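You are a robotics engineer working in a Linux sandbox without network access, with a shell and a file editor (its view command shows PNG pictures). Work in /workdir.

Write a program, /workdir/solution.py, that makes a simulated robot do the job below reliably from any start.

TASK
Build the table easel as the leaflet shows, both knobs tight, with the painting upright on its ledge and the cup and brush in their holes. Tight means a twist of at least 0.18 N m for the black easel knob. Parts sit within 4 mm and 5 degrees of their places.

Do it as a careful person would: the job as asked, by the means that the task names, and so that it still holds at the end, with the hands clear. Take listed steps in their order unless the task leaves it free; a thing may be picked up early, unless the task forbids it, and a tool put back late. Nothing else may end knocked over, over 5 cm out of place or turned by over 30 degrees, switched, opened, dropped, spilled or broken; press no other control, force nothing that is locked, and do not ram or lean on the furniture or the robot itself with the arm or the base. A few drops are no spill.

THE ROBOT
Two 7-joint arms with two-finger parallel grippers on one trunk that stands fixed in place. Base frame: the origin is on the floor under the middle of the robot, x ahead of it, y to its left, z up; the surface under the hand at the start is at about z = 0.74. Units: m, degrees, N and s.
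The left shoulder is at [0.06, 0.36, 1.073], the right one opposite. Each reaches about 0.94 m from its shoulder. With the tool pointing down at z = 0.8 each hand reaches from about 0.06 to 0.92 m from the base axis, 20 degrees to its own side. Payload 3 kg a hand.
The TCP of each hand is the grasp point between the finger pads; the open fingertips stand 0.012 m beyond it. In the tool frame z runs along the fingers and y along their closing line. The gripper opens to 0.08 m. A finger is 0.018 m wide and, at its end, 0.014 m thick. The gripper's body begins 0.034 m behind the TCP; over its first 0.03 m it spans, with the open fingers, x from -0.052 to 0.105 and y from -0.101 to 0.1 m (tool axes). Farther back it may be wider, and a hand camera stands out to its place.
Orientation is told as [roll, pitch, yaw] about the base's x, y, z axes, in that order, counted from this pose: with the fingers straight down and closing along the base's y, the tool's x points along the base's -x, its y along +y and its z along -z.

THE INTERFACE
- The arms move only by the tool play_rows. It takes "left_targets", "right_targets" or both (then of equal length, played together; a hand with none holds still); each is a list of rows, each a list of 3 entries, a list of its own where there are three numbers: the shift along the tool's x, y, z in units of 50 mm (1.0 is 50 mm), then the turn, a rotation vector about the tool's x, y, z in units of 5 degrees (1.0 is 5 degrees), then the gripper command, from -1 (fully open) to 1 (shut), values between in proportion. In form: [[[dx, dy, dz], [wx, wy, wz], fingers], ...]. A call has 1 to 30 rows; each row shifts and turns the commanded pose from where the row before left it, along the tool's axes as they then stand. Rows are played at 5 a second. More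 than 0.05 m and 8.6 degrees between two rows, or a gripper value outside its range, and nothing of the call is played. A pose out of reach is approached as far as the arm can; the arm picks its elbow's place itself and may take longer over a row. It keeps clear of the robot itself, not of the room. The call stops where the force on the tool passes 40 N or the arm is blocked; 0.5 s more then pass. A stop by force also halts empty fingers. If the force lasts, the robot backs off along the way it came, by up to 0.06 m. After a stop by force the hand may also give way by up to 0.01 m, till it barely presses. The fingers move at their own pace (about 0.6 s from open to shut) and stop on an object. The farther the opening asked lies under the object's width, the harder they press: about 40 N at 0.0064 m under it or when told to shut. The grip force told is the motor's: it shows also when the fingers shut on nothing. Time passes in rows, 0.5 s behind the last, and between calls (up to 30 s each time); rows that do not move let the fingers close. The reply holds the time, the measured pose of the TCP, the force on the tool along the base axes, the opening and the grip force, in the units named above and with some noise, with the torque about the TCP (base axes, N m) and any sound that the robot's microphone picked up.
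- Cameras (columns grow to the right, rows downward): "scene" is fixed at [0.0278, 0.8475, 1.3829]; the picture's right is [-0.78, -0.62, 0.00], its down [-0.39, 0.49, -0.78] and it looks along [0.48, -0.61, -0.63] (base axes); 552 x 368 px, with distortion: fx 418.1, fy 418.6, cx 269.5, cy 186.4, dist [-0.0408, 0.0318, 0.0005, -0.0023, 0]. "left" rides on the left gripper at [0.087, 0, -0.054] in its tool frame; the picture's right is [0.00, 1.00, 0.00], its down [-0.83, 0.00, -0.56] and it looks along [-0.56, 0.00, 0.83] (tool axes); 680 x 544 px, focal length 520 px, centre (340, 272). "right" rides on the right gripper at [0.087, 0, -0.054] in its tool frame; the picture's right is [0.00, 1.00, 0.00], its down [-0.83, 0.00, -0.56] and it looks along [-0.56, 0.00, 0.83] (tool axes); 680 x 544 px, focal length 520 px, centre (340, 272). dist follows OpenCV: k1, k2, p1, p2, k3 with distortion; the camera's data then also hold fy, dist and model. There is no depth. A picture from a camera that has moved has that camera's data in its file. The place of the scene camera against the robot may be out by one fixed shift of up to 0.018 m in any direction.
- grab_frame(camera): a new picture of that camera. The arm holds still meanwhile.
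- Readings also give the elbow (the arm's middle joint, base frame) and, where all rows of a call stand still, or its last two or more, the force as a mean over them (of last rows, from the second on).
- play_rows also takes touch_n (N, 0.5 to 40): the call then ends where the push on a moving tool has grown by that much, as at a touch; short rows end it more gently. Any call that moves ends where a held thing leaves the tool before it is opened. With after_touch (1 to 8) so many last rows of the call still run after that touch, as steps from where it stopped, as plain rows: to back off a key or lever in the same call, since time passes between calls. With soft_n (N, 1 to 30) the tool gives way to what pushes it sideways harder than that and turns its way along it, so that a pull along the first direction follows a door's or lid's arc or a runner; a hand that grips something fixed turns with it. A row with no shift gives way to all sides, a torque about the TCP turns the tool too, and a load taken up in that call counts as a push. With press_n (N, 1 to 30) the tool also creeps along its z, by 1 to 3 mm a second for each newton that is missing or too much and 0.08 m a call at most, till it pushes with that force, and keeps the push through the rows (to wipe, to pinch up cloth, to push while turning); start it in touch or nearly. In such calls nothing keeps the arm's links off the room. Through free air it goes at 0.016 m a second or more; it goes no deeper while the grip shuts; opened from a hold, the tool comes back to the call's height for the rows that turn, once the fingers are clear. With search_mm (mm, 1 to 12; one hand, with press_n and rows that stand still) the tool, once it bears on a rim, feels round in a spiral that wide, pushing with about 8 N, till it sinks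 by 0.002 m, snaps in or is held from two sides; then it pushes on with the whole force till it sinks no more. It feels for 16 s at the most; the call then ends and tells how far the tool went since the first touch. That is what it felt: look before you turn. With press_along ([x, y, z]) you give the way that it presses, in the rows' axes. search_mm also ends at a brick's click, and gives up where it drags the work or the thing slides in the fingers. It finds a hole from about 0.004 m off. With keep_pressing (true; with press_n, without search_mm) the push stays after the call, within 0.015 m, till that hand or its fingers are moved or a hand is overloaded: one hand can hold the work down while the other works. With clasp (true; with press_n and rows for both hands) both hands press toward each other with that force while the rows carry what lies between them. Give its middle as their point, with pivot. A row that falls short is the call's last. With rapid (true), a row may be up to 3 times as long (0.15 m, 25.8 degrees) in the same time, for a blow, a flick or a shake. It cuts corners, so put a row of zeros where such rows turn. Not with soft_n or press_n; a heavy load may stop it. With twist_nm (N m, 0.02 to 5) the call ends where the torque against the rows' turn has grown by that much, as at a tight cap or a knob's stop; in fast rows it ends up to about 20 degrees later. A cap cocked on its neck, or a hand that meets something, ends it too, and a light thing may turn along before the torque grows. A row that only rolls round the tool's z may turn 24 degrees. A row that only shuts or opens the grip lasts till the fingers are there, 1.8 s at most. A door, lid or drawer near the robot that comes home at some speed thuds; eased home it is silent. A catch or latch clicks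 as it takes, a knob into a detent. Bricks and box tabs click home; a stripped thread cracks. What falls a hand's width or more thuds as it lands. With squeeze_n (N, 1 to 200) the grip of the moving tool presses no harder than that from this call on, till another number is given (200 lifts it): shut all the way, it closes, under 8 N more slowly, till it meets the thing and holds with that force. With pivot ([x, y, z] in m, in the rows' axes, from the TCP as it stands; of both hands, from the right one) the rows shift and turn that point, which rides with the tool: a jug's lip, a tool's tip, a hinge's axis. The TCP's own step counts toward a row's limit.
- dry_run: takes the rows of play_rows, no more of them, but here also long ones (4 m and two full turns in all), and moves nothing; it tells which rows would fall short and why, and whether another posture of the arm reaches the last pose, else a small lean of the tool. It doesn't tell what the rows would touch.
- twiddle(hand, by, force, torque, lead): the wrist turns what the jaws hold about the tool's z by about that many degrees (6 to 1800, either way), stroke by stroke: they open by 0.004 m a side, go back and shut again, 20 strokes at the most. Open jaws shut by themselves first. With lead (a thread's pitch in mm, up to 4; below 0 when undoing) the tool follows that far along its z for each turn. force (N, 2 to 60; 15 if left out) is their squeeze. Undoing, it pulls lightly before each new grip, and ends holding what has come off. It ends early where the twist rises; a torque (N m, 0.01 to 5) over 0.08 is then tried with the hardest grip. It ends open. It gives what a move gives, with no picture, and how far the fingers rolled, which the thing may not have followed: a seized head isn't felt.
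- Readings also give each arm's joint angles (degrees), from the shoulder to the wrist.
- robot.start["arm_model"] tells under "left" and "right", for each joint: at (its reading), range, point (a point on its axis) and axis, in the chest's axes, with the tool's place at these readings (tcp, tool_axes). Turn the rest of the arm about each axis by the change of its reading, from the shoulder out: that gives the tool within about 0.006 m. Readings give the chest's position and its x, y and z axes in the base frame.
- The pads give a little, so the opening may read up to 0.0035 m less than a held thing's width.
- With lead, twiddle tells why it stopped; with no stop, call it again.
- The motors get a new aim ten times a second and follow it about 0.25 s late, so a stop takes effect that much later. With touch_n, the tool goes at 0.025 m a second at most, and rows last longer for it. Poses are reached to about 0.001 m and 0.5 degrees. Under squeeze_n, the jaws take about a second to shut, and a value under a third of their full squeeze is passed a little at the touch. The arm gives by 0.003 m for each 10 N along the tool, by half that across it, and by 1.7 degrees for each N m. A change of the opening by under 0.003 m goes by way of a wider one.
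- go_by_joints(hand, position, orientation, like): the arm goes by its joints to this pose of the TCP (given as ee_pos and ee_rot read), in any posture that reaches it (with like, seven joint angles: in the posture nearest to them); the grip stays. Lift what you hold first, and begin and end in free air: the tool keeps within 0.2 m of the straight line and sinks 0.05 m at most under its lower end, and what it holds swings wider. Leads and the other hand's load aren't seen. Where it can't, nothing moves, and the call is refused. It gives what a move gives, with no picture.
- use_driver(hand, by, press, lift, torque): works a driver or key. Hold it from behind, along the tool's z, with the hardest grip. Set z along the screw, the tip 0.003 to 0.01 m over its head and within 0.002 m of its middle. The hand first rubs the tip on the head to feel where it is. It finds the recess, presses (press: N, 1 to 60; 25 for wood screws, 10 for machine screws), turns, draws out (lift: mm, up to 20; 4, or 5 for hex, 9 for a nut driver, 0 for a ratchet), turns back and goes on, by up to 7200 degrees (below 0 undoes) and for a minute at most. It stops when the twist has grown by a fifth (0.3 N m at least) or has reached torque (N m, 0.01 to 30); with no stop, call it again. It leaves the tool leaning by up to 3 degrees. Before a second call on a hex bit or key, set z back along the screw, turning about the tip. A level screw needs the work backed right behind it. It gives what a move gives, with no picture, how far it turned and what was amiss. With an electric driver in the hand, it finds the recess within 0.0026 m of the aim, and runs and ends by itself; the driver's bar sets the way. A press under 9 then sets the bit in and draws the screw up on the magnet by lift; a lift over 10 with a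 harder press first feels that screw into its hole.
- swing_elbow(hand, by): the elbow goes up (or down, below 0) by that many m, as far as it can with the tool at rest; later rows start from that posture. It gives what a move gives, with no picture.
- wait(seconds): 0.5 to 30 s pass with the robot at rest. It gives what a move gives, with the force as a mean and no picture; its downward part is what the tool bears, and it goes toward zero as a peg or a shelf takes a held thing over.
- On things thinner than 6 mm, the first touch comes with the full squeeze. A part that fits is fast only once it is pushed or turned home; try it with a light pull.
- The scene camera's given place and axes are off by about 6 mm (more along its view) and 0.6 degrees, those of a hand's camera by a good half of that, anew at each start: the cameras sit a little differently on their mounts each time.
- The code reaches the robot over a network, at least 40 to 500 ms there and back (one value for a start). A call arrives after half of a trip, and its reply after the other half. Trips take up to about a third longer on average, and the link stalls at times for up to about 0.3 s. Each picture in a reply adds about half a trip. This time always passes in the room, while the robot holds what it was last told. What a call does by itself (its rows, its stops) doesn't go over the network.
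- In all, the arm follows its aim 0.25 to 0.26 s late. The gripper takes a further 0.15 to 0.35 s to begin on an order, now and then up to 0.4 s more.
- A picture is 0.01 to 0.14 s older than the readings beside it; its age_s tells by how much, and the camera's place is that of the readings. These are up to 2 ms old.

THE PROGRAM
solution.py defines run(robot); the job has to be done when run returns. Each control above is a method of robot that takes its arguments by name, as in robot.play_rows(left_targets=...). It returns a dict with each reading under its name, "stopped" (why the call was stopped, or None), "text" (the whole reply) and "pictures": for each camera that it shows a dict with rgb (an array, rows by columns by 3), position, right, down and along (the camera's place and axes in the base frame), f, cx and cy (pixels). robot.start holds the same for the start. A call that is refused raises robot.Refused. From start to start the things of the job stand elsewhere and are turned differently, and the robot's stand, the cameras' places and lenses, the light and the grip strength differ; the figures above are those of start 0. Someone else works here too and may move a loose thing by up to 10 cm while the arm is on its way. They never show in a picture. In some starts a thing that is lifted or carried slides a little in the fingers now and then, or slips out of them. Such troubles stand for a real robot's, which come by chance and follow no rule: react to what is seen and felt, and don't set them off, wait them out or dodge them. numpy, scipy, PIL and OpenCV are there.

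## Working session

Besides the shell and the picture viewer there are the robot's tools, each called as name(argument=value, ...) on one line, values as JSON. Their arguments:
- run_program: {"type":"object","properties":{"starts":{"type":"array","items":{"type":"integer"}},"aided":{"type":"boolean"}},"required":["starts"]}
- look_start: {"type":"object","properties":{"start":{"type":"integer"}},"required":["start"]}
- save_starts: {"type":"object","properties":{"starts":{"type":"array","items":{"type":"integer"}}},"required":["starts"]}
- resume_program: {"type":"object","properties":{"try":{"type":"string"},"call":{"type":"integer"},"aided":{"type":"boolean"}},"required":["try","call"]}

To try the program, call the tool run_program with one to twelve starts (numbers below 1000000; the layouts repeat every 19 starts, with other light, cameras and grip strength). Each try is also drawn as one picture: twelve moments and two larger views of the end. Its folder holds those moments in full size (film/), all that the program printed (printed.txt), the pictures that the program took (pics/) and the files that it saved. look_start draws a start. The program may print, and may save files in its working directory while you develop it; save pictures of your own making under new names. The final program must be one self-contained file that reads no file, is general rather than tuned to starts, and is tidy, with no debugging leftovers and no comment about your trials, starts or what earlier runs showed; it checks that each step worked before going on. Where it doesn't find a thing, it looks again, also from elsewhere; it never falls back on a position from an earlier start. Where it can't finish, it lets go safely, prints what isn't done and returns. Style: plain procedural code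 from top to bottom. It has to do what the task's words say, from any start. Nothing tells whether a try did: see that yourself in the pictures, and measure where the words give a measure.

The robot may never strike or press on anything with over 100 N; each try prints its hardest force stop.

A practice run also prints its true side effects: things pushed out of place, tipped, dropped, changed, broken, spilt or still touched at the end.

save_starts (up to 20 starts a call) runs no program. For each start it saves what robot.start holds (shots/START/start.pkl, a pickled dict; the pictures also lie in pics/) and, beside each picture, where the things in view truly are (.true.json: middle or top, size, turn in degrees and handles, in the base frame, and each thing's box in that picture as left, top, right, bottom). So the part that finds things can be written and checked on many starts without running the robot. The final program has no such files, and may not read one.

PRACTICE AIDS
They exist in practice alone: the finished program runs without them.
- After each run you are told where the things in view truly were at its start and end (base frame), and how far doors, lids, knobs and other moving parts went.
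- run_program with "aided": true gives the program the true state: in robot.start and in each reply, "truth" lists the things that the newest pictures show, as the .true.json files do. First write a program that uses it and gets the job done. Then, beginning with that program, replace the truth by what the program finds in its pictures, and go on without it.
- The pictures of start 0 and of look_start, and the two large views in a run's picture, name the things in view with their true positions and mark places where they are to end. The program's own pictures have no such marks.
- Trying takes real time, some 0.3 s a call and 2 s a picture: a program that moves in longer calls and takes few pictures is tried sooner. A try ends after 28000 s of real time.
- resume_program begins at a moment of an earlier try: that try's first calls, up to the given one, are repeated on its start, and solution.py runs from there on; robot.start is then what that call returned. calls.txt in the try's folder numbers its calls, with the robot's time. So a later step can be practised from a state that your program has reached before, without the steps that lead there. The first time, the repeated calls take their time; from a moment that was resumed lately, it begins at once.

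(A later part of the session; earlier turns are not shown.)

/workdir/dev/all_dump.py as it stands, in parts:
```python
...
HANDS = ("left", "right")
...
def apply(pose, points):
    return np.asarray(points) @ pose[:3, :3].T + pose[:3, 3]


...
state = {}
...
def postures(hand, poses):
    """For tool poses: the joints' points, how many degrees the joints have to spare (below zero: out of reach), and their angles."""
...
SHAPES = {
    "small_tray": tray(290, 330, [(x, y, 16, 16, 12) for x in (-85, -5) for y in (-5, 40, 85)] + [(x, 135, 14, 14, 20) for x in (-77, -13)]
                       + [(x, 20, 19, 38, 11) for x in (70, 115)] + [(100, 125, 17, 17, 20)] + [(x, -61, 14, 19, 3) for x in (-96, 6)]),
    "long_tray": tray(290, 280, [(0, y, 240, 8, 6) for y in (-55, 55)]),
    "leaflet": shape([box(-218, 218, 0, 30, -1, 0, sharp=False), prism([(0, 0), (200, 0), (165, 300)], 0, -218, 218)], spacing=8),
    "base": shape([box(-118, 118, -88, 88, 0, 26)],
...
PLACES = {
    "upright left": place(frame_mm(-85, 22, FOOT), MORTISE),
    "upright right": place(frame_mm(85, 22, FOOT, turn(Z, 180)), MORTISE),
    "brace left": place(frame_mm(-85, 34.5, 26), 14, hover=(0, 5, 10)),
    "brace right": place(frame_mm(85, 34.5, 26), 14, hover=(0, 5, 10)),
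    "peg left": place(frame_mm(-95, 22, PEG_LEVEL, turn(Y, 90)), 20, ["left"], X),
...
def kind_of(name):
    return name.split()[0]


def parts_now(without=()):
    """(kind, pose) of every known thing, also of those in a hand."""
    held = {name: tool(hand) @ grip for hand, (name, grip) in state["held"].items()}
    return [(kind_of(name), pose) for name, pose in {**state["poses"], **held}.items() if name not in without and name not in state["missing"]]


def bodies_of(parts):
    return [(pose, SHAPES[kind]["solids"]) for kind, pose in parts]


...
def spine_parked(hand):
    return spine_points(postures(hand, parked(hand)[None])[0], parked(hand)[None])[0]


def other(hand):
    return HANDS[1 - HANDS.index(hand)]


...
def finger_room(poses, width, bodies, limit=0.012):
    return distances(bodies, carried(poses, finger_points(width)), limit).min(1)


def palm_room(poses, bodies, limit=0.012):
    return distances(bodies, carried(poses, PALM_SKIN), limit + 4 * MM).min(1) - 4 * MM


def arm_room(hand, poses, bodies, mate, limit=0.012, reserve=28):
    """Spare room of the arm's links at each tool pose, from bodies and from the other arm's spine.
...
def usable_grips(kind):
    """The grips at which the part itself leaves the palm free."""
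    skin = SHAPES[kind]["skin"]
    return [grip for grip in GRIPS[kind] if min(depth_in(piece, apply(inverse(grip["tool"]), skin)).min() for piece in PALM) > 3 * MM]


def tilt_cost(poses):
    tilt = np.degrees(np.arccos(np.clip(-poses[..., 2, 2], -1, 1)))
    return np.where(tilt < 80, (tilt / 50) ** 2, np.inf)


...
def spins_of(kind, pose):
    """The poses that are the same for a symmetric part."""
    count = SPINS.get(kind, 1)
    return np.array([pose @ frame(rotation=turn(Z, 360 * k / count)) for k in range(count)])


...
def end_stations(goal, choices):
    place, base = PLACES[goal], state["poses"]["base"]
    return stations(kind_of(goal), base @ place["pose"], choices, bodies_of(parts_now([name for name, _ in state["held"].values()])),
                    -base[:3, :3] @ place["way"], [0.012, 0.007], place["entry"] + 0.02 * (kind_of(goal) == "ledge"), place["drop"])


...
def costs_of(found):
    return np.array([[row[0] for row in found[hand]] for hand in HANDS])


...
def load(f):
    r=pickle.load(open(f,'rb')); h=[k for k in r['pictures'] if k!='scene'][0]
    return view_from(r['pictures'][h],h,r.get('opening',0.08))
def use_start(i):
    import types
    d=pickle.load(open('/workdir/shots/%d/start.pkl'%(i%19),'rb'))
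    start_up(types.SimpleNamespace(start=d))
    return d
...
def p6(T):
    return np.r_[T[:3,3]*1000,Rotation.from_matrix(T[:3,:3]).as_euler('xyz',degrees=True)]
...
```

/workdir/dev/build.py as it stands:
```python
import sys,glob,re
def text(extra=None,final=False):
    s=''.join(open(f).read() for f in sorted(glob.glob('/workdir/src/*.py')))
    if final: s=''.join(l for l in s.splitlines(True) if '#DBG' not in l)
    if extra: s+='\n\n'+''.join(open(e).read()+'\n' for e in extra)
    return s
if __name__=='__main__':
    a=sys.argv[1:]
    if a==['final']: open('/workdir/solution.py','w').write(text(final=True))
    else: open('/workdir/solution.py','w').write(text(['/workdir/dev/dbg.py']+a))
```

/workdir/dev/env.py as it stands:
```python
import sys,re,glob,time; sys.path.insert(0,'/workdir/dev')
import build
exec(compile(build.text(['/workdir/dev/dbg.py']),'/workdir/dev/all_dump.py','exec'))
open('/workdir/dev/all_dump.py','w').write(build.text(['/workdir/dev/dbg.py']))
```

View /workdir/dev/a.png

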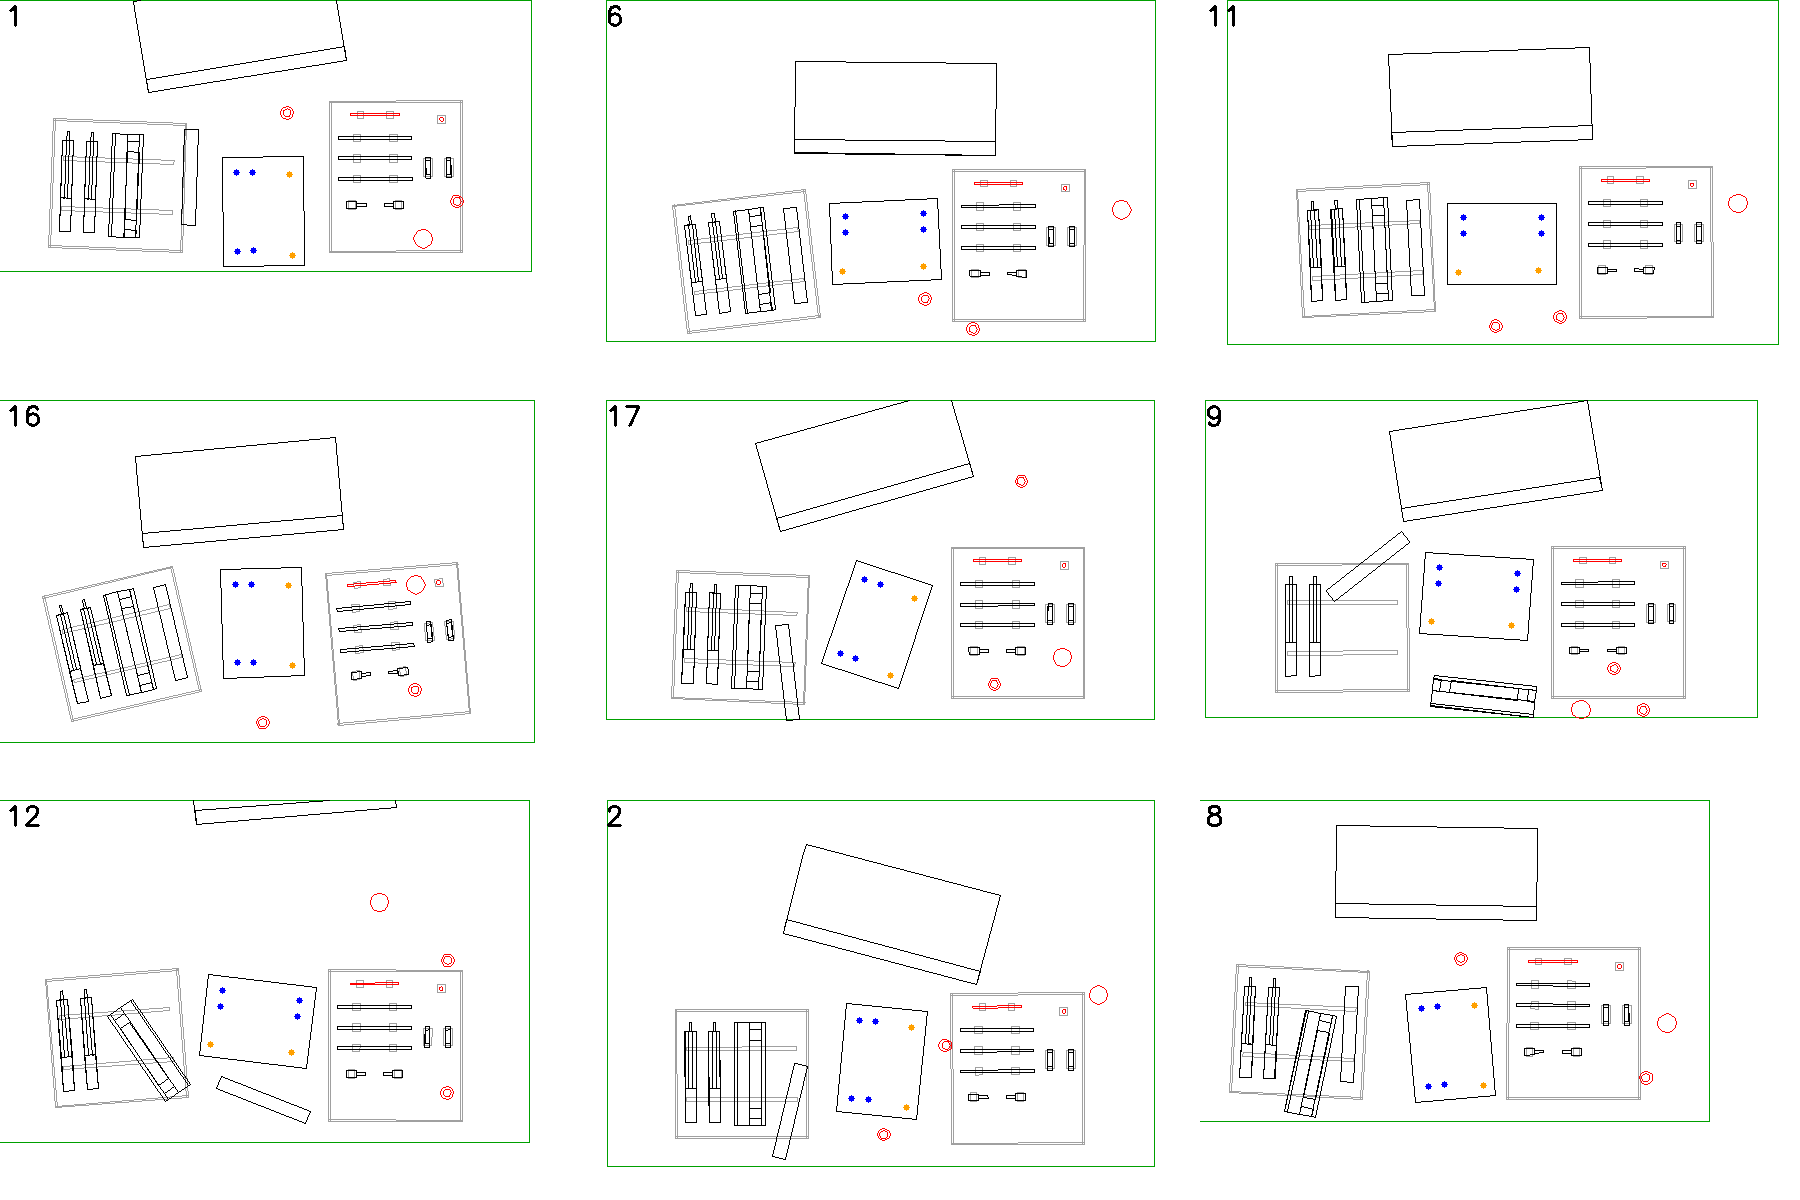

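```bash
cd /workdir/dev; export OMP_NUM_THREADS=1 OPENBLAS_NUM_THREADS=1
cat > lay.py <<'E'
from env import *
def setup(i,upto=None):
    use_start(i); state['poses'],_,state['top']=pickle.load(open(f'found{i}.pkl','rb'))
    P=state['poses']
    for n,p in P.items():
        k=kind_of(n); low=apply(p,SHAPES[k]['corners'])[:,2].min()
        lv=[0.74] if k in('base','small_tray','long_tray','leaflet') else [0.746] if k in('slat','brace','peg','brush','painting') else [0.752] if k=='upright' else [0.74,0.746,0.752]
        if k in('knob','cup'): p[:3,:3]=np.eye(3); low=p[2,3]
        p[2,3]+=min(lv,key=lambda z:abs(z-(low-0.002)))-low
    for g in PLACES if upto else []:
        if g==upto: break
        k=kind_of(g)
        if k!=kind_of(upto): del P[[n for n in P if kind_of(n)==k and n not in PLACES][0]]
        P[g]=P['base']@PLACES[g]['pose']
    return P
def why(name):
    kind=kind_of(name); bodies=bodies_of(parts_now([name])); pose=state['poses'][name]
    for g in usable_grips(kind):
        T=spins_of(kind,pose)@g['tool']; T=T[np.isfinite(tilt_cost(T))]
        if not len(T): continue
        f=finger_room(T,g['width']+0.012,bodies); p=palm_room(T,bodies); a={h:arm_room(h,T,bodies,spine_parked(other(h))) for h in HANDS}
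        k=np.minimum(np.minimum(f*4,p),np.maximum(*a.values())).argmax()
        print(p6(g['tool']).round(),'f %.1f p %.1f'%(f[k]*1e3,p[k]*1e3),*['%s %.1f (%.0f)'%(h,a[h][k]*1e3,postures(h,T[k][None])[1][0]) for h in HANDS],'max',f.max().round(4),p.max().round(4),max(x.max() for x in a.values()).round(4))
E
cat > t_q.py <<'E'
from lay import *
setup(1,'knob right'); why('knob 2'); print()
P=setup(16,'knob right'); print(p6(P['knob 1'])); why('knob 1'); print()
setup(6,'rail placed'); why('rail')
E
python3 t_q.py
```

```text
[  0.   0.  15. 180.   0. 180.] f 2.8 p 12.0 left -2.2 (-0) right 8.3 (21) max 0.0028 0.012 0.0083
[  0.   0.  15. 180.   0.   0.] f 2.8 p 12.0 left -2.2 (-0) right 8.3 (21) max 0.0028 0.012 0.0083
[  0.   0.  18. 180.   0. 180.] f 4.9 p 12.0 left -1.7 (1) right 8.4 (21) max 0.0058 0.012 0.0084
[  0.   0.  18. 180.   0.   0.] f 4.9 p 12.0 left -1.7 (1) right 8.4 (21) max 0.0058 0.012 0.0084
[  0.   0.  17. 180.  57. 180.] f 2.7 p -36.8 left -3.9 (-4) right -34.8 (-66) max 0.0028 -0.0368 0.012
[  0.   0.  17. 180. -57.   0.] f 1.7 p -0.1 left -47.0 (-90) right 3.6 (11) max 0.0028 -0.0001 0.012
[  0.   0.  17. 180.  50. 180.] f 2.2 p -24.7 left 0.6 (5) right -30.1 (-56) max 0.0022 -0.0247 0.012
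[  0.   0.  17. 180. -50.   0.] f 2.2 p 8.1 left -47.0 (-90) right 12.0 (32) max 0.0022 0.0081 0.012
[  0.   0.  17. 180.  42. 180.] f 1.9 p -10.1 left 6.7 (17) right -24.3 (-45) max 0.0019 -0.0101 0.012
[  0.   0.  17. 180. -42.   0.] f 1.9 p 7.7 left -47.0 (-90) right 12.0 (51) max 0.0019 0.012 0.012
[  0.   0.  17. 180.  35. 180.] f 1.8 p 3.2 left -47.0 (-90) right 12.0 (34) max 0.0019 0.0032 0.012
[  0.   0.  17. 180. -35.   0.] f 1.8 p 8.8 left -47.0 (-90) right 12.0 (54) max 0.0019 0.012 0.012
[  0.   0.  17. 180.  25. 180.] f 2.1 p 12.0 left -47.0 (-90) right 12.0 (30) max 0.0022 0.012 0.012
[  0.   0.  17. 180. -25.   0.] f 2.1 p 12.0 left -47.0 (-90) right 12.0 (57) max 0.0022 0.012 0.012
[  0.   0.  17. 180.  15. 180.] f 2.9 p 12.0 left -47.0 (-90) right 12.0 (30) max 0.0029 0.012 0.012
[  0.   0.  17. 180. -15.   0.] f 2.9 p 12.0 left -47.0 (-90) right 12.0 (43) max 0.0029 0.012 0.012
[  0.   0.  17. 180. -15. 180.] f 2.9 p 12.0 left -47.0 (-90) right 12.0 (43) max 0.0029 0.012 0.012
[  0.   0.  17. 180.  15.   0.] f 2.9 p 12.0 left -47.0 (-90) right 12.0 (30) max 0.0029 0.012 0.012
[  0.   0.  17. 180. -25. 180.] f 2.1 p 12.0 left -47.0 (-90) right 12.0 (57) max 0.0022 0.012 0.012
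[  0.   0.  17. 180.  25.   0.] f 2.1 p 12.0 left -47.0 (-90) right 12.0 (30) max 0.0022 0.012 0.012
[  0.   0.  17. 180. -35. 180.] f 1.8 p 8.8 left -47.0 (-90) right 12.0 (54) max 0.0019 0.012 0.012
[  0.   0.  17. 180.  35.   0.] f 1.8 p 3.2 left -47.0 (-90) right 12.0 (34) max 0.0019 0.0032 0.012
[  0.   0.  17. 180. -42. 180.] f 1.9 p 7.7 left -47.0 (-90) right 12.0 (51) max 0.0019 0.012 0.012
[  0.   0.  17. 180.  42.   0.] f 1.9 p -10.1 left -47.0 (-90) right 0.2 (21) max 0.0019 -0.0101 0.012
[  0.   0.  17. 180. -50. 180.] f 2.2 p 8.1 left -47.0 (-90) right 12.0 (32) max 0.0022 0.0081 0.012
[  0.   0.  17. 180.  50.   0.] f 2.2 p -24.7 left -47.0 (-90) right -5.1 (20) max 0.0022 -0.0247 0.012
[  0.   0.  17. 180. -57. 180.] f 1.7 p -0.1 left -47.0 (-90) right 3.6 (11) max 0.0028 -0.0001 0.012
[  0.   0.  17. 180.  57.   0.] f 2.7 p -36.8 left -47.0 (-90) right -33.2 (36) max 0.0028 -0.0368 0.012

[318.43 179.13 740.     0.     0.     0.  ]
[  0.   0.  15. 180.   0. 180.] f 3.0 p 12.0 left -4.0 (-4) right 12.0 (29) max 0.003 0.012 0.012
[  0.   0.  15. 180.   0.   0.] f 3.0 p 12.0 left -4.0 (-4) right 12.0 (29) max 0.003 0.012 0.012
[  0.   0.  18. 180.   0. 180.] f 6.0 p 12.0 left -3.7 (-3) right 12.0 (29) max 0.006 0.012 0.012
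[  0.   0.  18. 180.   0.   0.] f 6.0 p 12.0 left -3.7 (-3) right 12.0 (29) max 0.006 0.012 0.012
[  0.   0.  17. 180.  57. 180.] f 2.9 p -42.8 left -34.0 (-64) right -28.4 (-53) max 0.0029 -0.0428 0.012
[  0.   0.  17. 180. -57.   0.] f 2.9 p -6.1 left 7.5 (19) right -31.9 (-60) max 0.0029 -0.0061 0.012
[  0.   0.  17. 180.  50. 180.] f 2.4 p -30.7 left -32.2 (-60) right -29.7 (-55) max 0.0024 -0.0307 0.012
[  0.   0.  17. 180. -50.   0.] f 2.4 p 2.1 left 6.4 (17) right -27.2 (-50) max 0.0024 0.0021 0.012
[  0.   0.  17. 180.  42. 180.] f 2.1 p -16.1 left -30.3 (-57) right -12.8 (-22) max 0.0021 -0.0161 0.012
[  0.   0.  17. 180. -42.   0.] f 2.1 p 8.7 left 8.8 (22) right -19.9 (-36) max 0.0021 0.0116 0.012
[  0.   0.  17. 180.  35. 180.] f 2.0 p -2.8 left -27.2 (-50) right 3.2 (10) max 0.002 -0.0028 0.012
[  0.   0.  17. 180. -35.   0.] f 2.0 p 12.0 left -38.8 (-74) right 12.0 (49) max 0.002 0.012 0.012
[  0.   0.  17. 180.  25. 180.] f 2.3 p 12.0 left -27.5 (-51) right 3.6 (11) max 0.0023 0.012 0.012
[  0.   0.  17. 180. -25.   0.] f 2.3 p 12.0 left -27.8 (-52) right 12.0 (32) max 0.0023 0.012 0.012
[  0.   0.  17. 180.  15. 180.] f 3.1 p 12.0 left -28.8 (-54) right 9.5 (23) max 0.0031 0.012 0.012
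[  0.   0.  17. 180. -15.   0.] f 3.1 p 12.0 left -15.3 (-27) right 12.0 (29) max 0.0031 0.012 0.012
[  0.   0.  17. 180. -15. 180.] f 3.1 p 12.0 left -17.4 (-31) right 12.0 (43) max 0.0031 0.012 0.012
[  0.   0.  17. 180.  15.   0.] f 3.1 p 12.0 left -28.8 (-54) right 9.5 (23) max 0.0031 0.012 0.012
[  0.   0.  17. 180. -25. 180.] f 2.3 p 12.0 left -32.8 (-62) right 12.0 (53) max 0.0023 0.012 0.012
[  0.   0.  17. 180.  25.   0.] f 2.3 p 12.0 left -27.5 (-51) right 3.6 (11) max 0.0023 0.012 0.012
[  0.   0.  17. 180. -35. 180.] f 2.0 p 12.0 left -38.8 (-74) right 12.0 (49) max 0.002 0.012 0.012
[  0.   0.  17. 180.  35.   0.] f 2.0 p -2.8 left -27.2 (-50) right 3.2 (10) max 0.002 -0.0028 0.012
[  0.   0.  17. 180. -42. 180.] f 2.1 p 11.6 left -44.6 (-85) right 12.0 (45) max 0.0021 0.0116 0.012
[  0.   0.  17. 180.  42.   0.] f 2.1 p -16.1 left 4.3 (18) right -23.1 (35) max 0.0021 -0.0161 0.012
[  0.   0.  17. 180. -50. 180.] f 2.4 p 2.1 left -79.3 (-155) right 12.0 (34) max 0.0024 0.0021 0.012
[  0.   0.  17. 180.  50.   0.] f 2.4 p -30.7 left -16.5 (25) right -64.9 (30) max 0.0024 -0.0307 0.012
[  0.   0.  17. 180. -57. 180.] f 2.9 p -6.1 left -81.0 (-158) right 9.2 (22) max 0.0029 -0.0061 0.012
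[  0.   0.  17. 180.  57.   0.] f 2.9 p -42.8 left -13.0 (29) right -62.5 (16) max 0.0029 -0.0428 0.012

[-20.   0.  15. 180.  15. 180.] f 2.7 p -2.8 left -11.7 (-19) right 12.0 (32) max 0.0029 -0.0028 0.012
[-20.   0.  15. 180. -15.   0.] f 2.7 p -2.8 left -11.7 (-19) right 12.0 (32) max 0.0029 -0.0028 0.012
[-20.   0.  15. 180.   0. 180.] f 4.6 p -8.2 left 0.8 (6) right 7.0 (18) max 0.0047 -0.0082 0.007
[-20.   0.  15. 180.   0.   0.] f 4.7 p -10.1 left 2.8 (10) right -47.0 (-90) max 0.0047 -0.0101 0.007
[-20.   0.  15. 180. -15. 180.] f 2.7 p -8.4 left 9.5 (23) right -47.0 (-90) max 0.0028 -0.0084 0.0095
[-20.   0.  15. 180.  15.   0.] f 2.7 p -10.2 left 9.5 (23) right -47.0 (-90) max 0.0028 -0.0102 0.0095
[  0.   0.  15. 180.  15. 180.] f 2.8 p -9.5 left -10.5 (-17) right 11.3 (27) max 0.0028 -0.0095 0.0113
[  0.   0.  15. 180. -15.   0.] f 2.8 p -8.1 left -10.5 (-17) right 11.3 (27) max 0.0028 -0.0081 0.0113
[  0.   0.  15. 180.   0. 180.] f 4.7 p -10.0 left 1.8 (8) right 1.5 (7) max 0.0047 -0.01 0.0018
[  0.   0.  15. 180.   0.   0.] f 4.7 p -10.0 left 1.8 (8) right 1.5 (7) max 0.0047 -0.01 0.0018
[  0.   0.  15. 180. -15. 180.] f 2.8 p -8.1 left -10.5 (-17) right 11.3 (27) max 0.0028 -0.0081 0.0113
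[  0.   0.  15. 180.  15.   0.] f 2.8 p -9.5 left -10.5 (-17) right 11.3 (27) max 0.0028 -0.0095 0.0113
[ 20.   0.  15. 180.  15. 180.] f 2.7 p -10.2 left 9.5 (23) right -47.0 (-90) max 0.0028 -0.0102 0.0095
[ 20.   0.  15. 180. -15.   0.] f 2.7 p -8.4 left 9.5 (23) right -47.0 (-90) max 0.0028 -0.0084 0.0095
[ 20.   0.  15. 180.   0. 180.] f 4.7 p -10.1 left 2.8 (10) right -47.0 (-90) max 0.0047 -0.0101 0.007
[ 20.   0.  15. 180.   0.   0.] f 4.6 p -8.2 left 0.8 (6) right 7.0 (18) max 0.0047 -0.0082 0.007
[ 20.   0.  15. 180. -15. 180.] f 2.7 p -2.8 left -11.7 (-19) right 12.0 (32) max 0.0029 -0.0028 0.012
[ 20.   0.  15. 180.  15.   0.] f 2.7 p -2.8 left -11.7 (-19) right 12.0 (32) max 0.0029 -0.0028 0.012
[  0.   0.  18. 180.   0. 180.] f 7.7 p -7.0 left 2.0 (8) right 1.8 (8) max 0.0077 -0.007 0.002
[  0.   0.  18. 180.   0.   0.] f 7.7 p -7.0 left 2.0 (8) right 1.8 (8) max 0.0077 -0.007 0.002
```

```bash
cd /workdir/dev; export OMP_NUM_THREADS=1 OPENBLAS_NUM_THREADS=1
cat > t_q.py <<'E'
from lay import *
for i in (17,16,8,2,14,5):
    P=setup(i,'upright right'); del P[[n for n in P if kind_of(n)=='upright' and n not in PLACES][0]]
    ch=usable_grips('upright'); t=time.time(); e=end_stations('upright right',ch); C=costs_of(e); print(i,time.time()-t)
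    for k,g in enumerate(ch):
        if np.isfinite(C[:,k]).any() and g['cost']==0.25: print('  ',g['tool'][:3,3]*1000,g['tool'][:3,2],g['tool'][:3,0],g['width'],C[:,k])
E
python3 t_q.py
```

```text
17 0.2532467842102051
   [  4.   0. 178.] [-0.57  0.   -0.82] [-0.82  0.    0.57] 0.024 [ inf 0.49]
   [  4.   0. 178.] [-0.57  0.   -0.82] [ 0.82  0.   -0.57] 0.024 [ inf 0.68]
   [  4.   0. 178.] [-0.67  0.   -0.74] [-0.74  0.    0.67] 0.024 [ inf 0.71]
   [  4.   0. 178.] [-0.67  0.   -0.74] [ 0.74  0.   -0.67] 0.024 [ inf 1.69]
   [  4.   0. 178.] [-0.77  0.   -0.64] [-0.64  0.    0.77] 0.024 [inf  1.]
   [  4.   0. 178.] [-0.77  0.   -0.64] [ 0.64  0.   -0.77] 0.024 [inf 3.5]
   [ -4.   0. 178.] [ 0.67  0.   -0.74] [-0.74  0.   -0.67] 0.024 [1.05  inf]
   [ -4.   0. 178.] [ 0.67  0.   -0.74] [ 0.74 -0.    0.67] 0.024 [1.05  inf]
   [  0.  -4. 178.] [ 0.    0.57 -0.82] [-0.    0.82  0.57] 0.02 [0.49  inf]
   [  0.  -4. 178.] [ 0.    0.57 -0.82] [ 0.   -0.82 -0.57] 0.02 [0.49  inf]
   [  0.  -4. 178.] [ 0.    0.67 -0.74] [-0.    0.74  0.67] 0.02 [0.71  inf]
   [  0.  -4. 178.] [ 0.    0.67 -0.74] [ 0.   -0.74 -0.67] 0.02 [0.71  inf]
   [  0.  -4. 178.] [ 0.    0.77 -0.64] [-0.    0.64  0.77] 0.02 [ 1. inf]
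   [  0.  -4. 178.] [ 0.    0.77 -0.64] [ 0.   -0.64 -0.77] 0.02 [ 1. inf]
   [  0.  -4. 178.] [ 0.    0.87 -0.5 ] [-0.    0.5   0.87] 0.02 [1.44  inf]
   [  0.  -4. 178.] [ 0.    0.87 -0.5 ] [ 0.   -0.5  -0.87] 0.02 [1.44  inf]
   [  0.   4. 178.] [ 0.   -0.57 -0.82] [ 0.    0.82 -0.57] 0.02 [ inf 1.39]
   [  0.   4. 178.] [ 0.   -0.57 -0.82] [ 0.   -0.82  0.57] 0.02 [0.49  inf]
   [  0.   4. 178.] [ 0.   -0.67 -0.74] [ 0.    0.74 -0.67] 0.02 [ inf 2.86]
   [  0.   4. 178.] [ 0.   -0.67 -0.74] [ 0.   -0.74  0.67] 0.02 [0.71  inf]
   [  0.   4. 178.] [ 0.   -0.77 -0.64] [ 0.    0.64 -0.77] 0.02 [ inf 3.67]
   [  0.   4. 178.] [ 0.   -0.77 -0.64] [ 0.   -0.64  0.77] 0.02 [ 1. inf]
   [  0.   4. 178.] [ 0.   -0.87 -0.5 ] [ 0.   -0.5   0.87] 0.02 [1.44  inf]
16 0.2275381088256836
   [  4.   0. 178.] [-0.57  0.   -0.82] [-0.82  0.    0.57] 0.024 [2.87 0.49]
   [  4.   0. 178.] [-0.57  0.   -0.82] [ 0.82  0.   -0.57] 0.024 [2.87 0.49]
   [  4.   0. 178.] [-0.67  0.   -0.74] [-0.74  0.    0.67] 0.024 [ inf 0.71]
   [  4.   0. 178.] [-0.67  0.   -0.74] [ 0.74  0.   -0.67] 0.024 [ inf 0.71]
   [  4.   0. 178.] [-0.77  0.   -0.64] [-0.64  0.    0.77] 0.024 [inf  1.]
   [  4.   0. 178.] [-0.77  0.   -0.64] [ 0.64  0.   -0.77] 0.024 [ inf 1.79]
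   [ -4.   0. 178.] [ 0.67  0.   -0.74] [-0.74  0.   -0.67] 0.024 [0.71  inf]
   [ -4.   0. 178.] [ 0.67  0.   -0.74] [ 0.74 -0.    0.67] 0.024 [0.71  inf]
   [ -4.   0. 178.] [ 0.77  0.   -0.64] [-0.64  0.   -0.77] 0.024 [1.24  inf]
   [ -4.   0. 178.] [ 0.77  0.   -0.64] [ 0.64 -0.    0.77] 0.024 [1.24  inf]
   [  0.  -4. 178.] [ 0.    0.57 -0.82] [-0.    0.82  0.57] 0.02 [0.49  inf]
   [  0.  -4. 178.] [ 0.    0.57 -0.82] [ 0.   -0.82 -0.57] 0.02 [0.49  inf]
   [  0.  -4. 178.] [ 0.    0.67 -0.74] [-0.    0.74  0.67] 0.02 [0.71  inf]
   [  0.  -4. 178.] [ 0.    0.67 -0.74] [ 0.   -0.74 -0.67] 0.02 [0.71  inf]
   [  0.  -4. 178.] [ 0.    0.77 -0.64] [-0.    0.64  0.77] 0.02 [ 1. inf]
   [  0.  -4. 178.] [ 0.    0.77 -0.64] [ 0.   -0.64 -0.77] 0.02 [ 1. inf]
   [  0.  -4. 178.] [ 0.    0.87 -0.5 ] [-0.    0.5   0.87] 0.02 [1.44  inf]
   [  0.  -4. 178.] [ 0.    0.87 -0.5 ] [ 0.   -0.5  -0.87] 0.02 [1.44  inf]
   [  0.   4. 178.] [ 0.   -0.57 -0.82] [ 0.    0.82 -0.57] 0.02 [ inf 0.49]
   [  0.   4. 178.] [ 0.   -0.57 -0.82] [ 0.   -0.82  0.57] 0.02 [0.49  inf]
   [  0.   4. 178.] [ 0.   -0.67 -0.74] [ 0.    0.74 -0.67] 0.02 [ inf 0.71]
   [  0.   4. 178.] [ 0.   -0.67 -0.74] [ 0.   -0.74  0.67] 0.02 [0.71 2.14]
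   [  0.   4. 178.] [ 0.   -0.77 -0.64] [ 0.    0.64 -0.77] 0.02 [ inf 1.01]
   [  0.   4. 178.] [ 0.   -0.77 -0.64] [ 0.   -0.64  0.77] 0.02 [1.   1.13]
   [  0.   4. 178.] [ 0.   -0.87 -0.5 ] [ 0.    0.5  -0.87] 0.02 [ inf 1.44]
   [  0.   4. 178.] [ 0.   -0.87 -0.5 ] [ 0.   -0.5   0.87] 0.02 [1.44 1.44]
8 0.2225029468536377
   [  4.   0. 178.] [-0.57  0.   -0.82] [-0.82  0.    0.57] 0.024 [2.79 0.49]
   [  4.   0. 178.] [-0.57  0.   -0.82] [ 0.82  0.   -0.57] 0.024 [2.79 0.49]
   [  4.   0. 178.] [-0.67  0.   -0.74] [-0.74  0.    0.67] 0.024 [inf 0.7]
   [  4.   0. 178.] [-0.67  0.   -0.74] [ 0.74  0.   -0.67] 0.024 [ inf 0.73]
   [  4.   0. 178.] [-0.77  0.   -0.64] [-0.64  0.    0.77] 0.024 [ inf 1.06]
   [  4.   0. 178.] [-0.77  0.   -0.64] [ 0.64  0.   -0.77] 0.024 [inf 2.1]
   [ -4.   0. 178.] [ 0.67  0.   -0.74] [-0.74  0.   -0.67] 0.024 [0.71  inf]
   [ -4.   0. 178.] [ 0.67  0.   -0.74] [ 0.74 -0.    0.67] 0.024 [0.71  inf]
   [ -4.   0. 178.] [ 0.77  0.   -0.64] [-0.64  0.   -0.77] 0.024 [ 1. inf]
   [ -4.   0. 178.] [ 0.77  0.   -0.64] [ 0.64 -0.    0.77] 0.024 [ 1. inf]
   [ -4.   0. 178.] [ 0.87  0.   -0.5 ] [-0.5   0.   -0.87] 0.024 [1.44  inf]
   [ -4.   0. 178.] [ 0.87  0.   -0.5 ] [ 0.5  -0.    0.87] 0.024 [1.44  inf]
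   [  0.  -4. 178.] [ 0.    0.57 -0.82] [-0.    0.82  0.57] 0.02 [0.49  inf]
   [  0.  -4. 178.] [ 0.    0.57 -0.82] [ 0.   -0.82 -0.57] 0.02 [0.49  inf]
   [  0.  -4. 178.] [ 0.    0.67 -0.74] [-0.    0.74  0.67] 0.02 [0.7 inf]
   [  0.  -4. 178.] [ 0.    0.67 -0.74] [ 0.   -0.74 -0.67] 0.02 [0.7 inf]
   [  0.  -4. 178.] [ 0.    0.77 -0.64] [-0.    0.64  0.77] 0.02 [ 1. inf]
   [  0.  -4. 178.] [ 0.    0.77 -0.64] [ 0.   -0.64 -0.77] 0.02 [ 1. inf]
   [  0.  -4. 178.] [ 0.    0.87 -0.5 ] [-0.    0.5   0.87] 0.02 [1.45  inf]
   [  0.  -4. 178.] [ 0.    0.87 -0.5 ] [ 0.   -0.5  -0.87] 0.02 [1.45  inf]
   [  0.   4. 178.] [ 0.   -0.57 -0.82] [ 0.    0.82 -0.57] 0.02 [ inf 0.49]
   [  0.   4. 178.] [ 0.   -0.57 -0.82] [ 0.   -0.82  0.57] 0.02 [0.49  inf]
   [  0.   4. 178.] [ 0.   -0.67 -0.74] [ 0.    0.74 -0.67] 0.02 [ inf 0.72]
   [  0.   4. 178.] [ 0.   -0.67 -0.74] [ 0.   -0.74  0.67] 0.02 [0.71 2.13]
   [  0.   4. 178.] [ 0.   -0.77 -0.64] [ 0.    0.64 -0.77] 0.02 [ inf 1.06]
   [  0.   4. 178.] [ 0.   -0.77 -0.64] [ 0.   -0.64  0.77] 0.02 [1.  1.1]
   [  0.   4. 178.] [ 0.   -0.87 -0.5 ] [ 0.    0.5  -0.87] 0.02 [ inf 1.44]
   [  0.   4. 178.] [ 0.   -0.87 -0.5 ] [ 0.   -0.5   0.87] 0.02 [1.44 1.44]
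2 0.2206430435180664
   [  4.   0. 178.] [-0.57  0.   -0.82] [-0.82  0.    0.57] 0.024 [3.21 0.49]
   [  4.   0. 178.] [-0.57  0.   -0.82] [ 0.82  0.   -0.57] 0.024 [3.21 0.83]
   [  4.   0. 178.] [-0.67  0.   -0.74] [-0.74  0.    0.67] 0.024 [inf 0.7]
   [  4.   0. 178.] [-0.67  0.   -0.74] [ 0.74  0.   -0.67] 0.024 [ inf 2.33]
   [  4.   0. 178.] [-0.77  0.   -0.64] [-0.64  0.    0.77] 0.024 [ inf 1.35]
   [ -4.   0. 178.] [ 0.67  0.   -0.74] [-0.74  0.   -0.67] 0.024 [0.71  inf]
   [ -4.   0. 178.] [ 0.67  0.   -0.74] [ 0.74 -0.    0.67] 0.024 [0.71  inf]
   [ -4.   0. 178.] [ 0.77  0.   -0.64] [-0.64  0.   -0.77] 0.024 [ 1. inf]
   [ -4.   0. 178.] [ 0.77  0.   -0.64] [ 0.64 -0.    0.77] 0.024 [ 1. inf]
   [ -4.   0. 178.] [ 0.87  0.   -0.5 ] [-0.5   0.   -0.87] 0.024 [1.44  inf]
   [ -4.   0. 178.] [ 0.87  0.   -0.5 ] [ 0.5  -0.    0.87] 0.024 [1.44  inf]
   [  0.  -4. 178.] [ 0.    0.57 -0.82] [-0.    0.82  0.57] 0.02 [0.49  inf]
   [  0.  -4. 178.] [ 0.    0.57 -0.82] [ 0.   -0.82 -0.57] 0.02 [0.49  inf]
   [  0.  -4. 178.] [ 0.    0.67 -0.74] [-0.    0.74  0.67] 0.02 [0.71  inf]
   [  0.  -4. 178.] [ 0.    0.67 -0.74] [ 0.   -0.74 -0.67] 0.02 [0.71  inf]
   [  0.  -4. 178.] [ 0.    0.77 -0.64] [-0.    0.64  0.77] 0.02 [ 1. inf]
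   [  0.  -4. 178.] [ 0.    0.77 -0.64] [ 0.   -0.64 -0.77] 0.02 [ 1. inf]
   [  0.  -4. 178.] [ 0.    0.87 -0.5 ] [-0.    0.5   0.87] 0.02 [1.44  inf]
   [  0.  -4. 178.] [ 0.    0.87 -0.5 ] [ 0.   -0.5  -0.87] 0.02 [1.44  inf]
   [  0.   4. 178.] [ 0.   -0.57 -0.82] [ 0.    0.82 -0.57] 0.02 [ inf 1.16]
   [  0.   4. 178.] [ 0.   -0.57 -0.82] [ 0.   -0.82  0.57] 0.02 [0.49  inf]
   [  0.   4. 178.] [ 0.   -0.67 -0.74] [ 0.    0.74 -0.67] 0.02 [inf 1.7]
   [  0.   4. 178.] [ 0.   -0.67 -0.74] [ 0.   -0.74  0.67] 0.02 [0.71  inf]
   [  0.   4. 178.] [ 0.   -0.77 -0.64] [ 0.    0.64 -0.77] 0.02 [ inf 1.43]
   [  0.   4. 178.] [ 0.   -0.77 -0.64] [ 0.   -0.64  0.77] 0.02 [ 1. inf]
   [  0.   4. 178.] [ 0.   -0.87 -0.5 ] [ 0.   -0.5   0.87] 0.02 [1.44  inf]
14 0.19862055778503418
   [  4.   0. 178.] [-0.57  0.   -0.82] [-0.82  0.    0.57] 0.024 [ inf 0.51]
   [  4.   0. 178.] [-0.57  0.   -0.82] [ 0.82  0.   -0.57] 0.024 [ inf 0.51]
   [  4.   0. 178.] [-0.67  0.   -0.74] [-0.74  0.    0.67] 0.024 [3.19 0.7 ]
   [  4.   0. 178.] [-0.67  0.   -0.74] [ 0.74  0.   -0.67] 0.024 [3.19 0.7 ]
   [  4.   0. 178.] [-0.77  0.   -0.64] [-0.64  0.    0.77] 0.024 [inf  1.]
   [  4.   0. 178.] [-0.77  0.   -0.64] [ 0.64  0.   -0.77] 0.024 [inf  1.]
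   [  0.  -4. 178.] [ 0.    0.57 -0.82] [-0.    0.82  0.57] 0.02 [0.49  inf]
   [  0.  -4. 178.] [ 0.    0.57 -0.82] [ 0.   -0.82 -0.57] 0.02 [0.49  inf]
   [  0.  -4. 178.] [ 0.    0.67 -0.74] [-0.    0.74  0.67] 0.02 [0.7 inf]
   [  0.  -4. 178.] [ 0.    0.67 -0.74] [ 0.   -0.74 -0.67] 0.02 [0.7 inf]
   [  0.  -4. 178.] [ 0.    0.77 -0.64] [-0.    0.64  0.77] 0.02 [ 1. inf]
   [  0.  -4. 178.] [ 0.    0.77 -0.64] [ 0.   -0.64 -0.77] 0.02 [ 1. inf]
   [  0.  -4. 178.] [ 0.    0.87 -0.5 ] [-0.    0.5   0.87] 0.02 [1.44  inf]
   [  0.  -4. 178.] [ 0.    0.87 -0.5 ] [ 0.   -0.5  -0.87] 0.02 [1.44  inf]
   [  0.   4. 178.] [ 0.   -0.57 -0.82] [ 0.    0.82 -0.57] 0.02 [ inf 1.71]
   [  0.   4. 178.] [ 0.   -0.57 -0.82] [ 0.   -0.82  0.57] 0.02 [0.49  inf]
   [  0.   4. 178.] [ 0.   -0.67 -0.74] [ 0.    0.74 -0.67] 0.02 [ inf 0.98]
   [  0.   4. 178.] [ 0.   -0.67 -0.74] [ 0.   -0.74  0.67] 0.02 [0.71 2.56]
   [  0.   4. 178.] [ 0.   -0.77 -0.64] [ 0.    0.64 -0.77] 0.02 [ inf 1.01]
   [  0.   4. 178.] [ 0.   -0.77 -0.64] [ 0.   -0.64  0.77] 0.02 [1.  1.6]
   [  0.   4. 178.] [ 0.   -0.87 -0.5 ] [ 0.    0.5  -0.87] 0.02 [ inf 1.44]
   [  0.   4. 178.] [ 0.   -0.87 -0.5 ] [ 0.   -0.5   0.87] 0.02 [1.44 1.44]
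5 0.22188663482666016
   [  4.   0. 178.] [-0.57  0.   -0.82] [-0.82  0.    0.57] 0.024 [0.55 0.93]
   [  4.   0. 178.] [-0.57  0.   -0.82] [ 0.82  0.   -0.57] 0.024 [1.58 0.93]
   [  4.   0. 178.] [-0.67  0.   -0.74] [-0.74  0.    0.67] 0.024 [1.7  1.71]
   [  4.   0. 178.] [-0.67  0.   -0.74] [ 0.74  0.   -0.67] 0.024 [ inf 1.71]
   [  4.   0. 178.] [-0.77  0.   -0.64] [-0.64  0.    0.77] 0.024 [ inf 3.17]
   [  4.   0. 178.] [-0.77  0.   -0.64] [ 0.64  0.   -0.77] 0.024 [ inf 3.17]
   [ -4.   0. 178.] [ 0.67  0.   -0.74] [-0.74  0.   -0.67] 0.024 [0.71  inf]
   [ -4.   0. 178.] [ 0.67  0.   -0.74] [ 0.74 -0.    0.67] 0.024 [0.71  inf]
   [ -4.   0. 178.] [ 0.77  0.   -0.64] [-0.64  0.   -0.77] 0.024 [ 1. inf]
   [ -4.   0. 178.] [ 0.77  0.   -0.64] [ 0.64 -0.    0.77] 0.024 [ 1. inf]
   [ -4.   0. 178.] [ 0.87  0.   -0.5 ] [-0.5   0.   -0.87] 0.024 [1.44  inf]
   [ -4.   0. 178.] [ 0.87  0.   -0.5 ] [ 0.5  -0.    0.87] 0.024 [1.44  inf]
   [  0.  -4. 178.] [ 0.    0.57 -0.82] [-0.    0.82  0.57] 0.02 [0.49  inf]
   [  0.  -4. 178.] [ 0.    0.57 -0.82] [ 0.   -0.82 -0.57] 0.02 [0.49  inf]
   [  0.  -4. 178.] [ 0.    0.67 -0.74] [-0.    0.74  0.67] 0.02 [0.8 inf]
   [  0.  -4. 178.] [ 0.    0.67 -0.74] [ 0.   -0.74 -0.67] 0.02 [0.8 inf]
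   [  0.  -4. 178.] [ 0.    0.77 -0.64] [-0.    0.64  0.77] 0.02 [2.21  inf]
   [  0.  -4. 178.] [ 0.    0.77 -0.64] [ 0.   -0.64 -0.77] 0.02 [2.21  inf]
   [  0.   4. 178.] [ 0.   -0.57 -0.82] [ 0.    0.82 -0.57] 0.02 [ inf 0.49]
   [  0.   4. 178.] [ 0.   -0.57 -0.82] [ 0.   -0.82  0.57] 0.02 [0.49 0.64]
   [  0.   4. 178.] [ 0.   -0.67 -0.74] [ 0.    0.74 -0.67] 0.02 [ inf 0.71]
   [  0.   4. 178.] [ 0.   -0.67 -0.74] [ 0.   -0.74  0.67] 0.02 [0.71 0.71]
   [  0.   4. 178.] [ 0.   -0.77 -0.64] [ 0.    0.64 -0.77] 0.02 [inf  1.]
   [  0.   4. 178.] [ 0.   -0.77 -0.64] [ 0.   -0.64  0.77] 0.02 [1. 1.]
   [  0.   4. 178.] [ 0.   -0.87 -0.5 ] [ 0.    0.5  -0.87] 0.02 [ inf 1.44]
   [  0.   4. 178.] [ 0.   -0.87 -0.5 ] [ 0.   -0.5   0.87] 0.02 [1.44 1.44]
```

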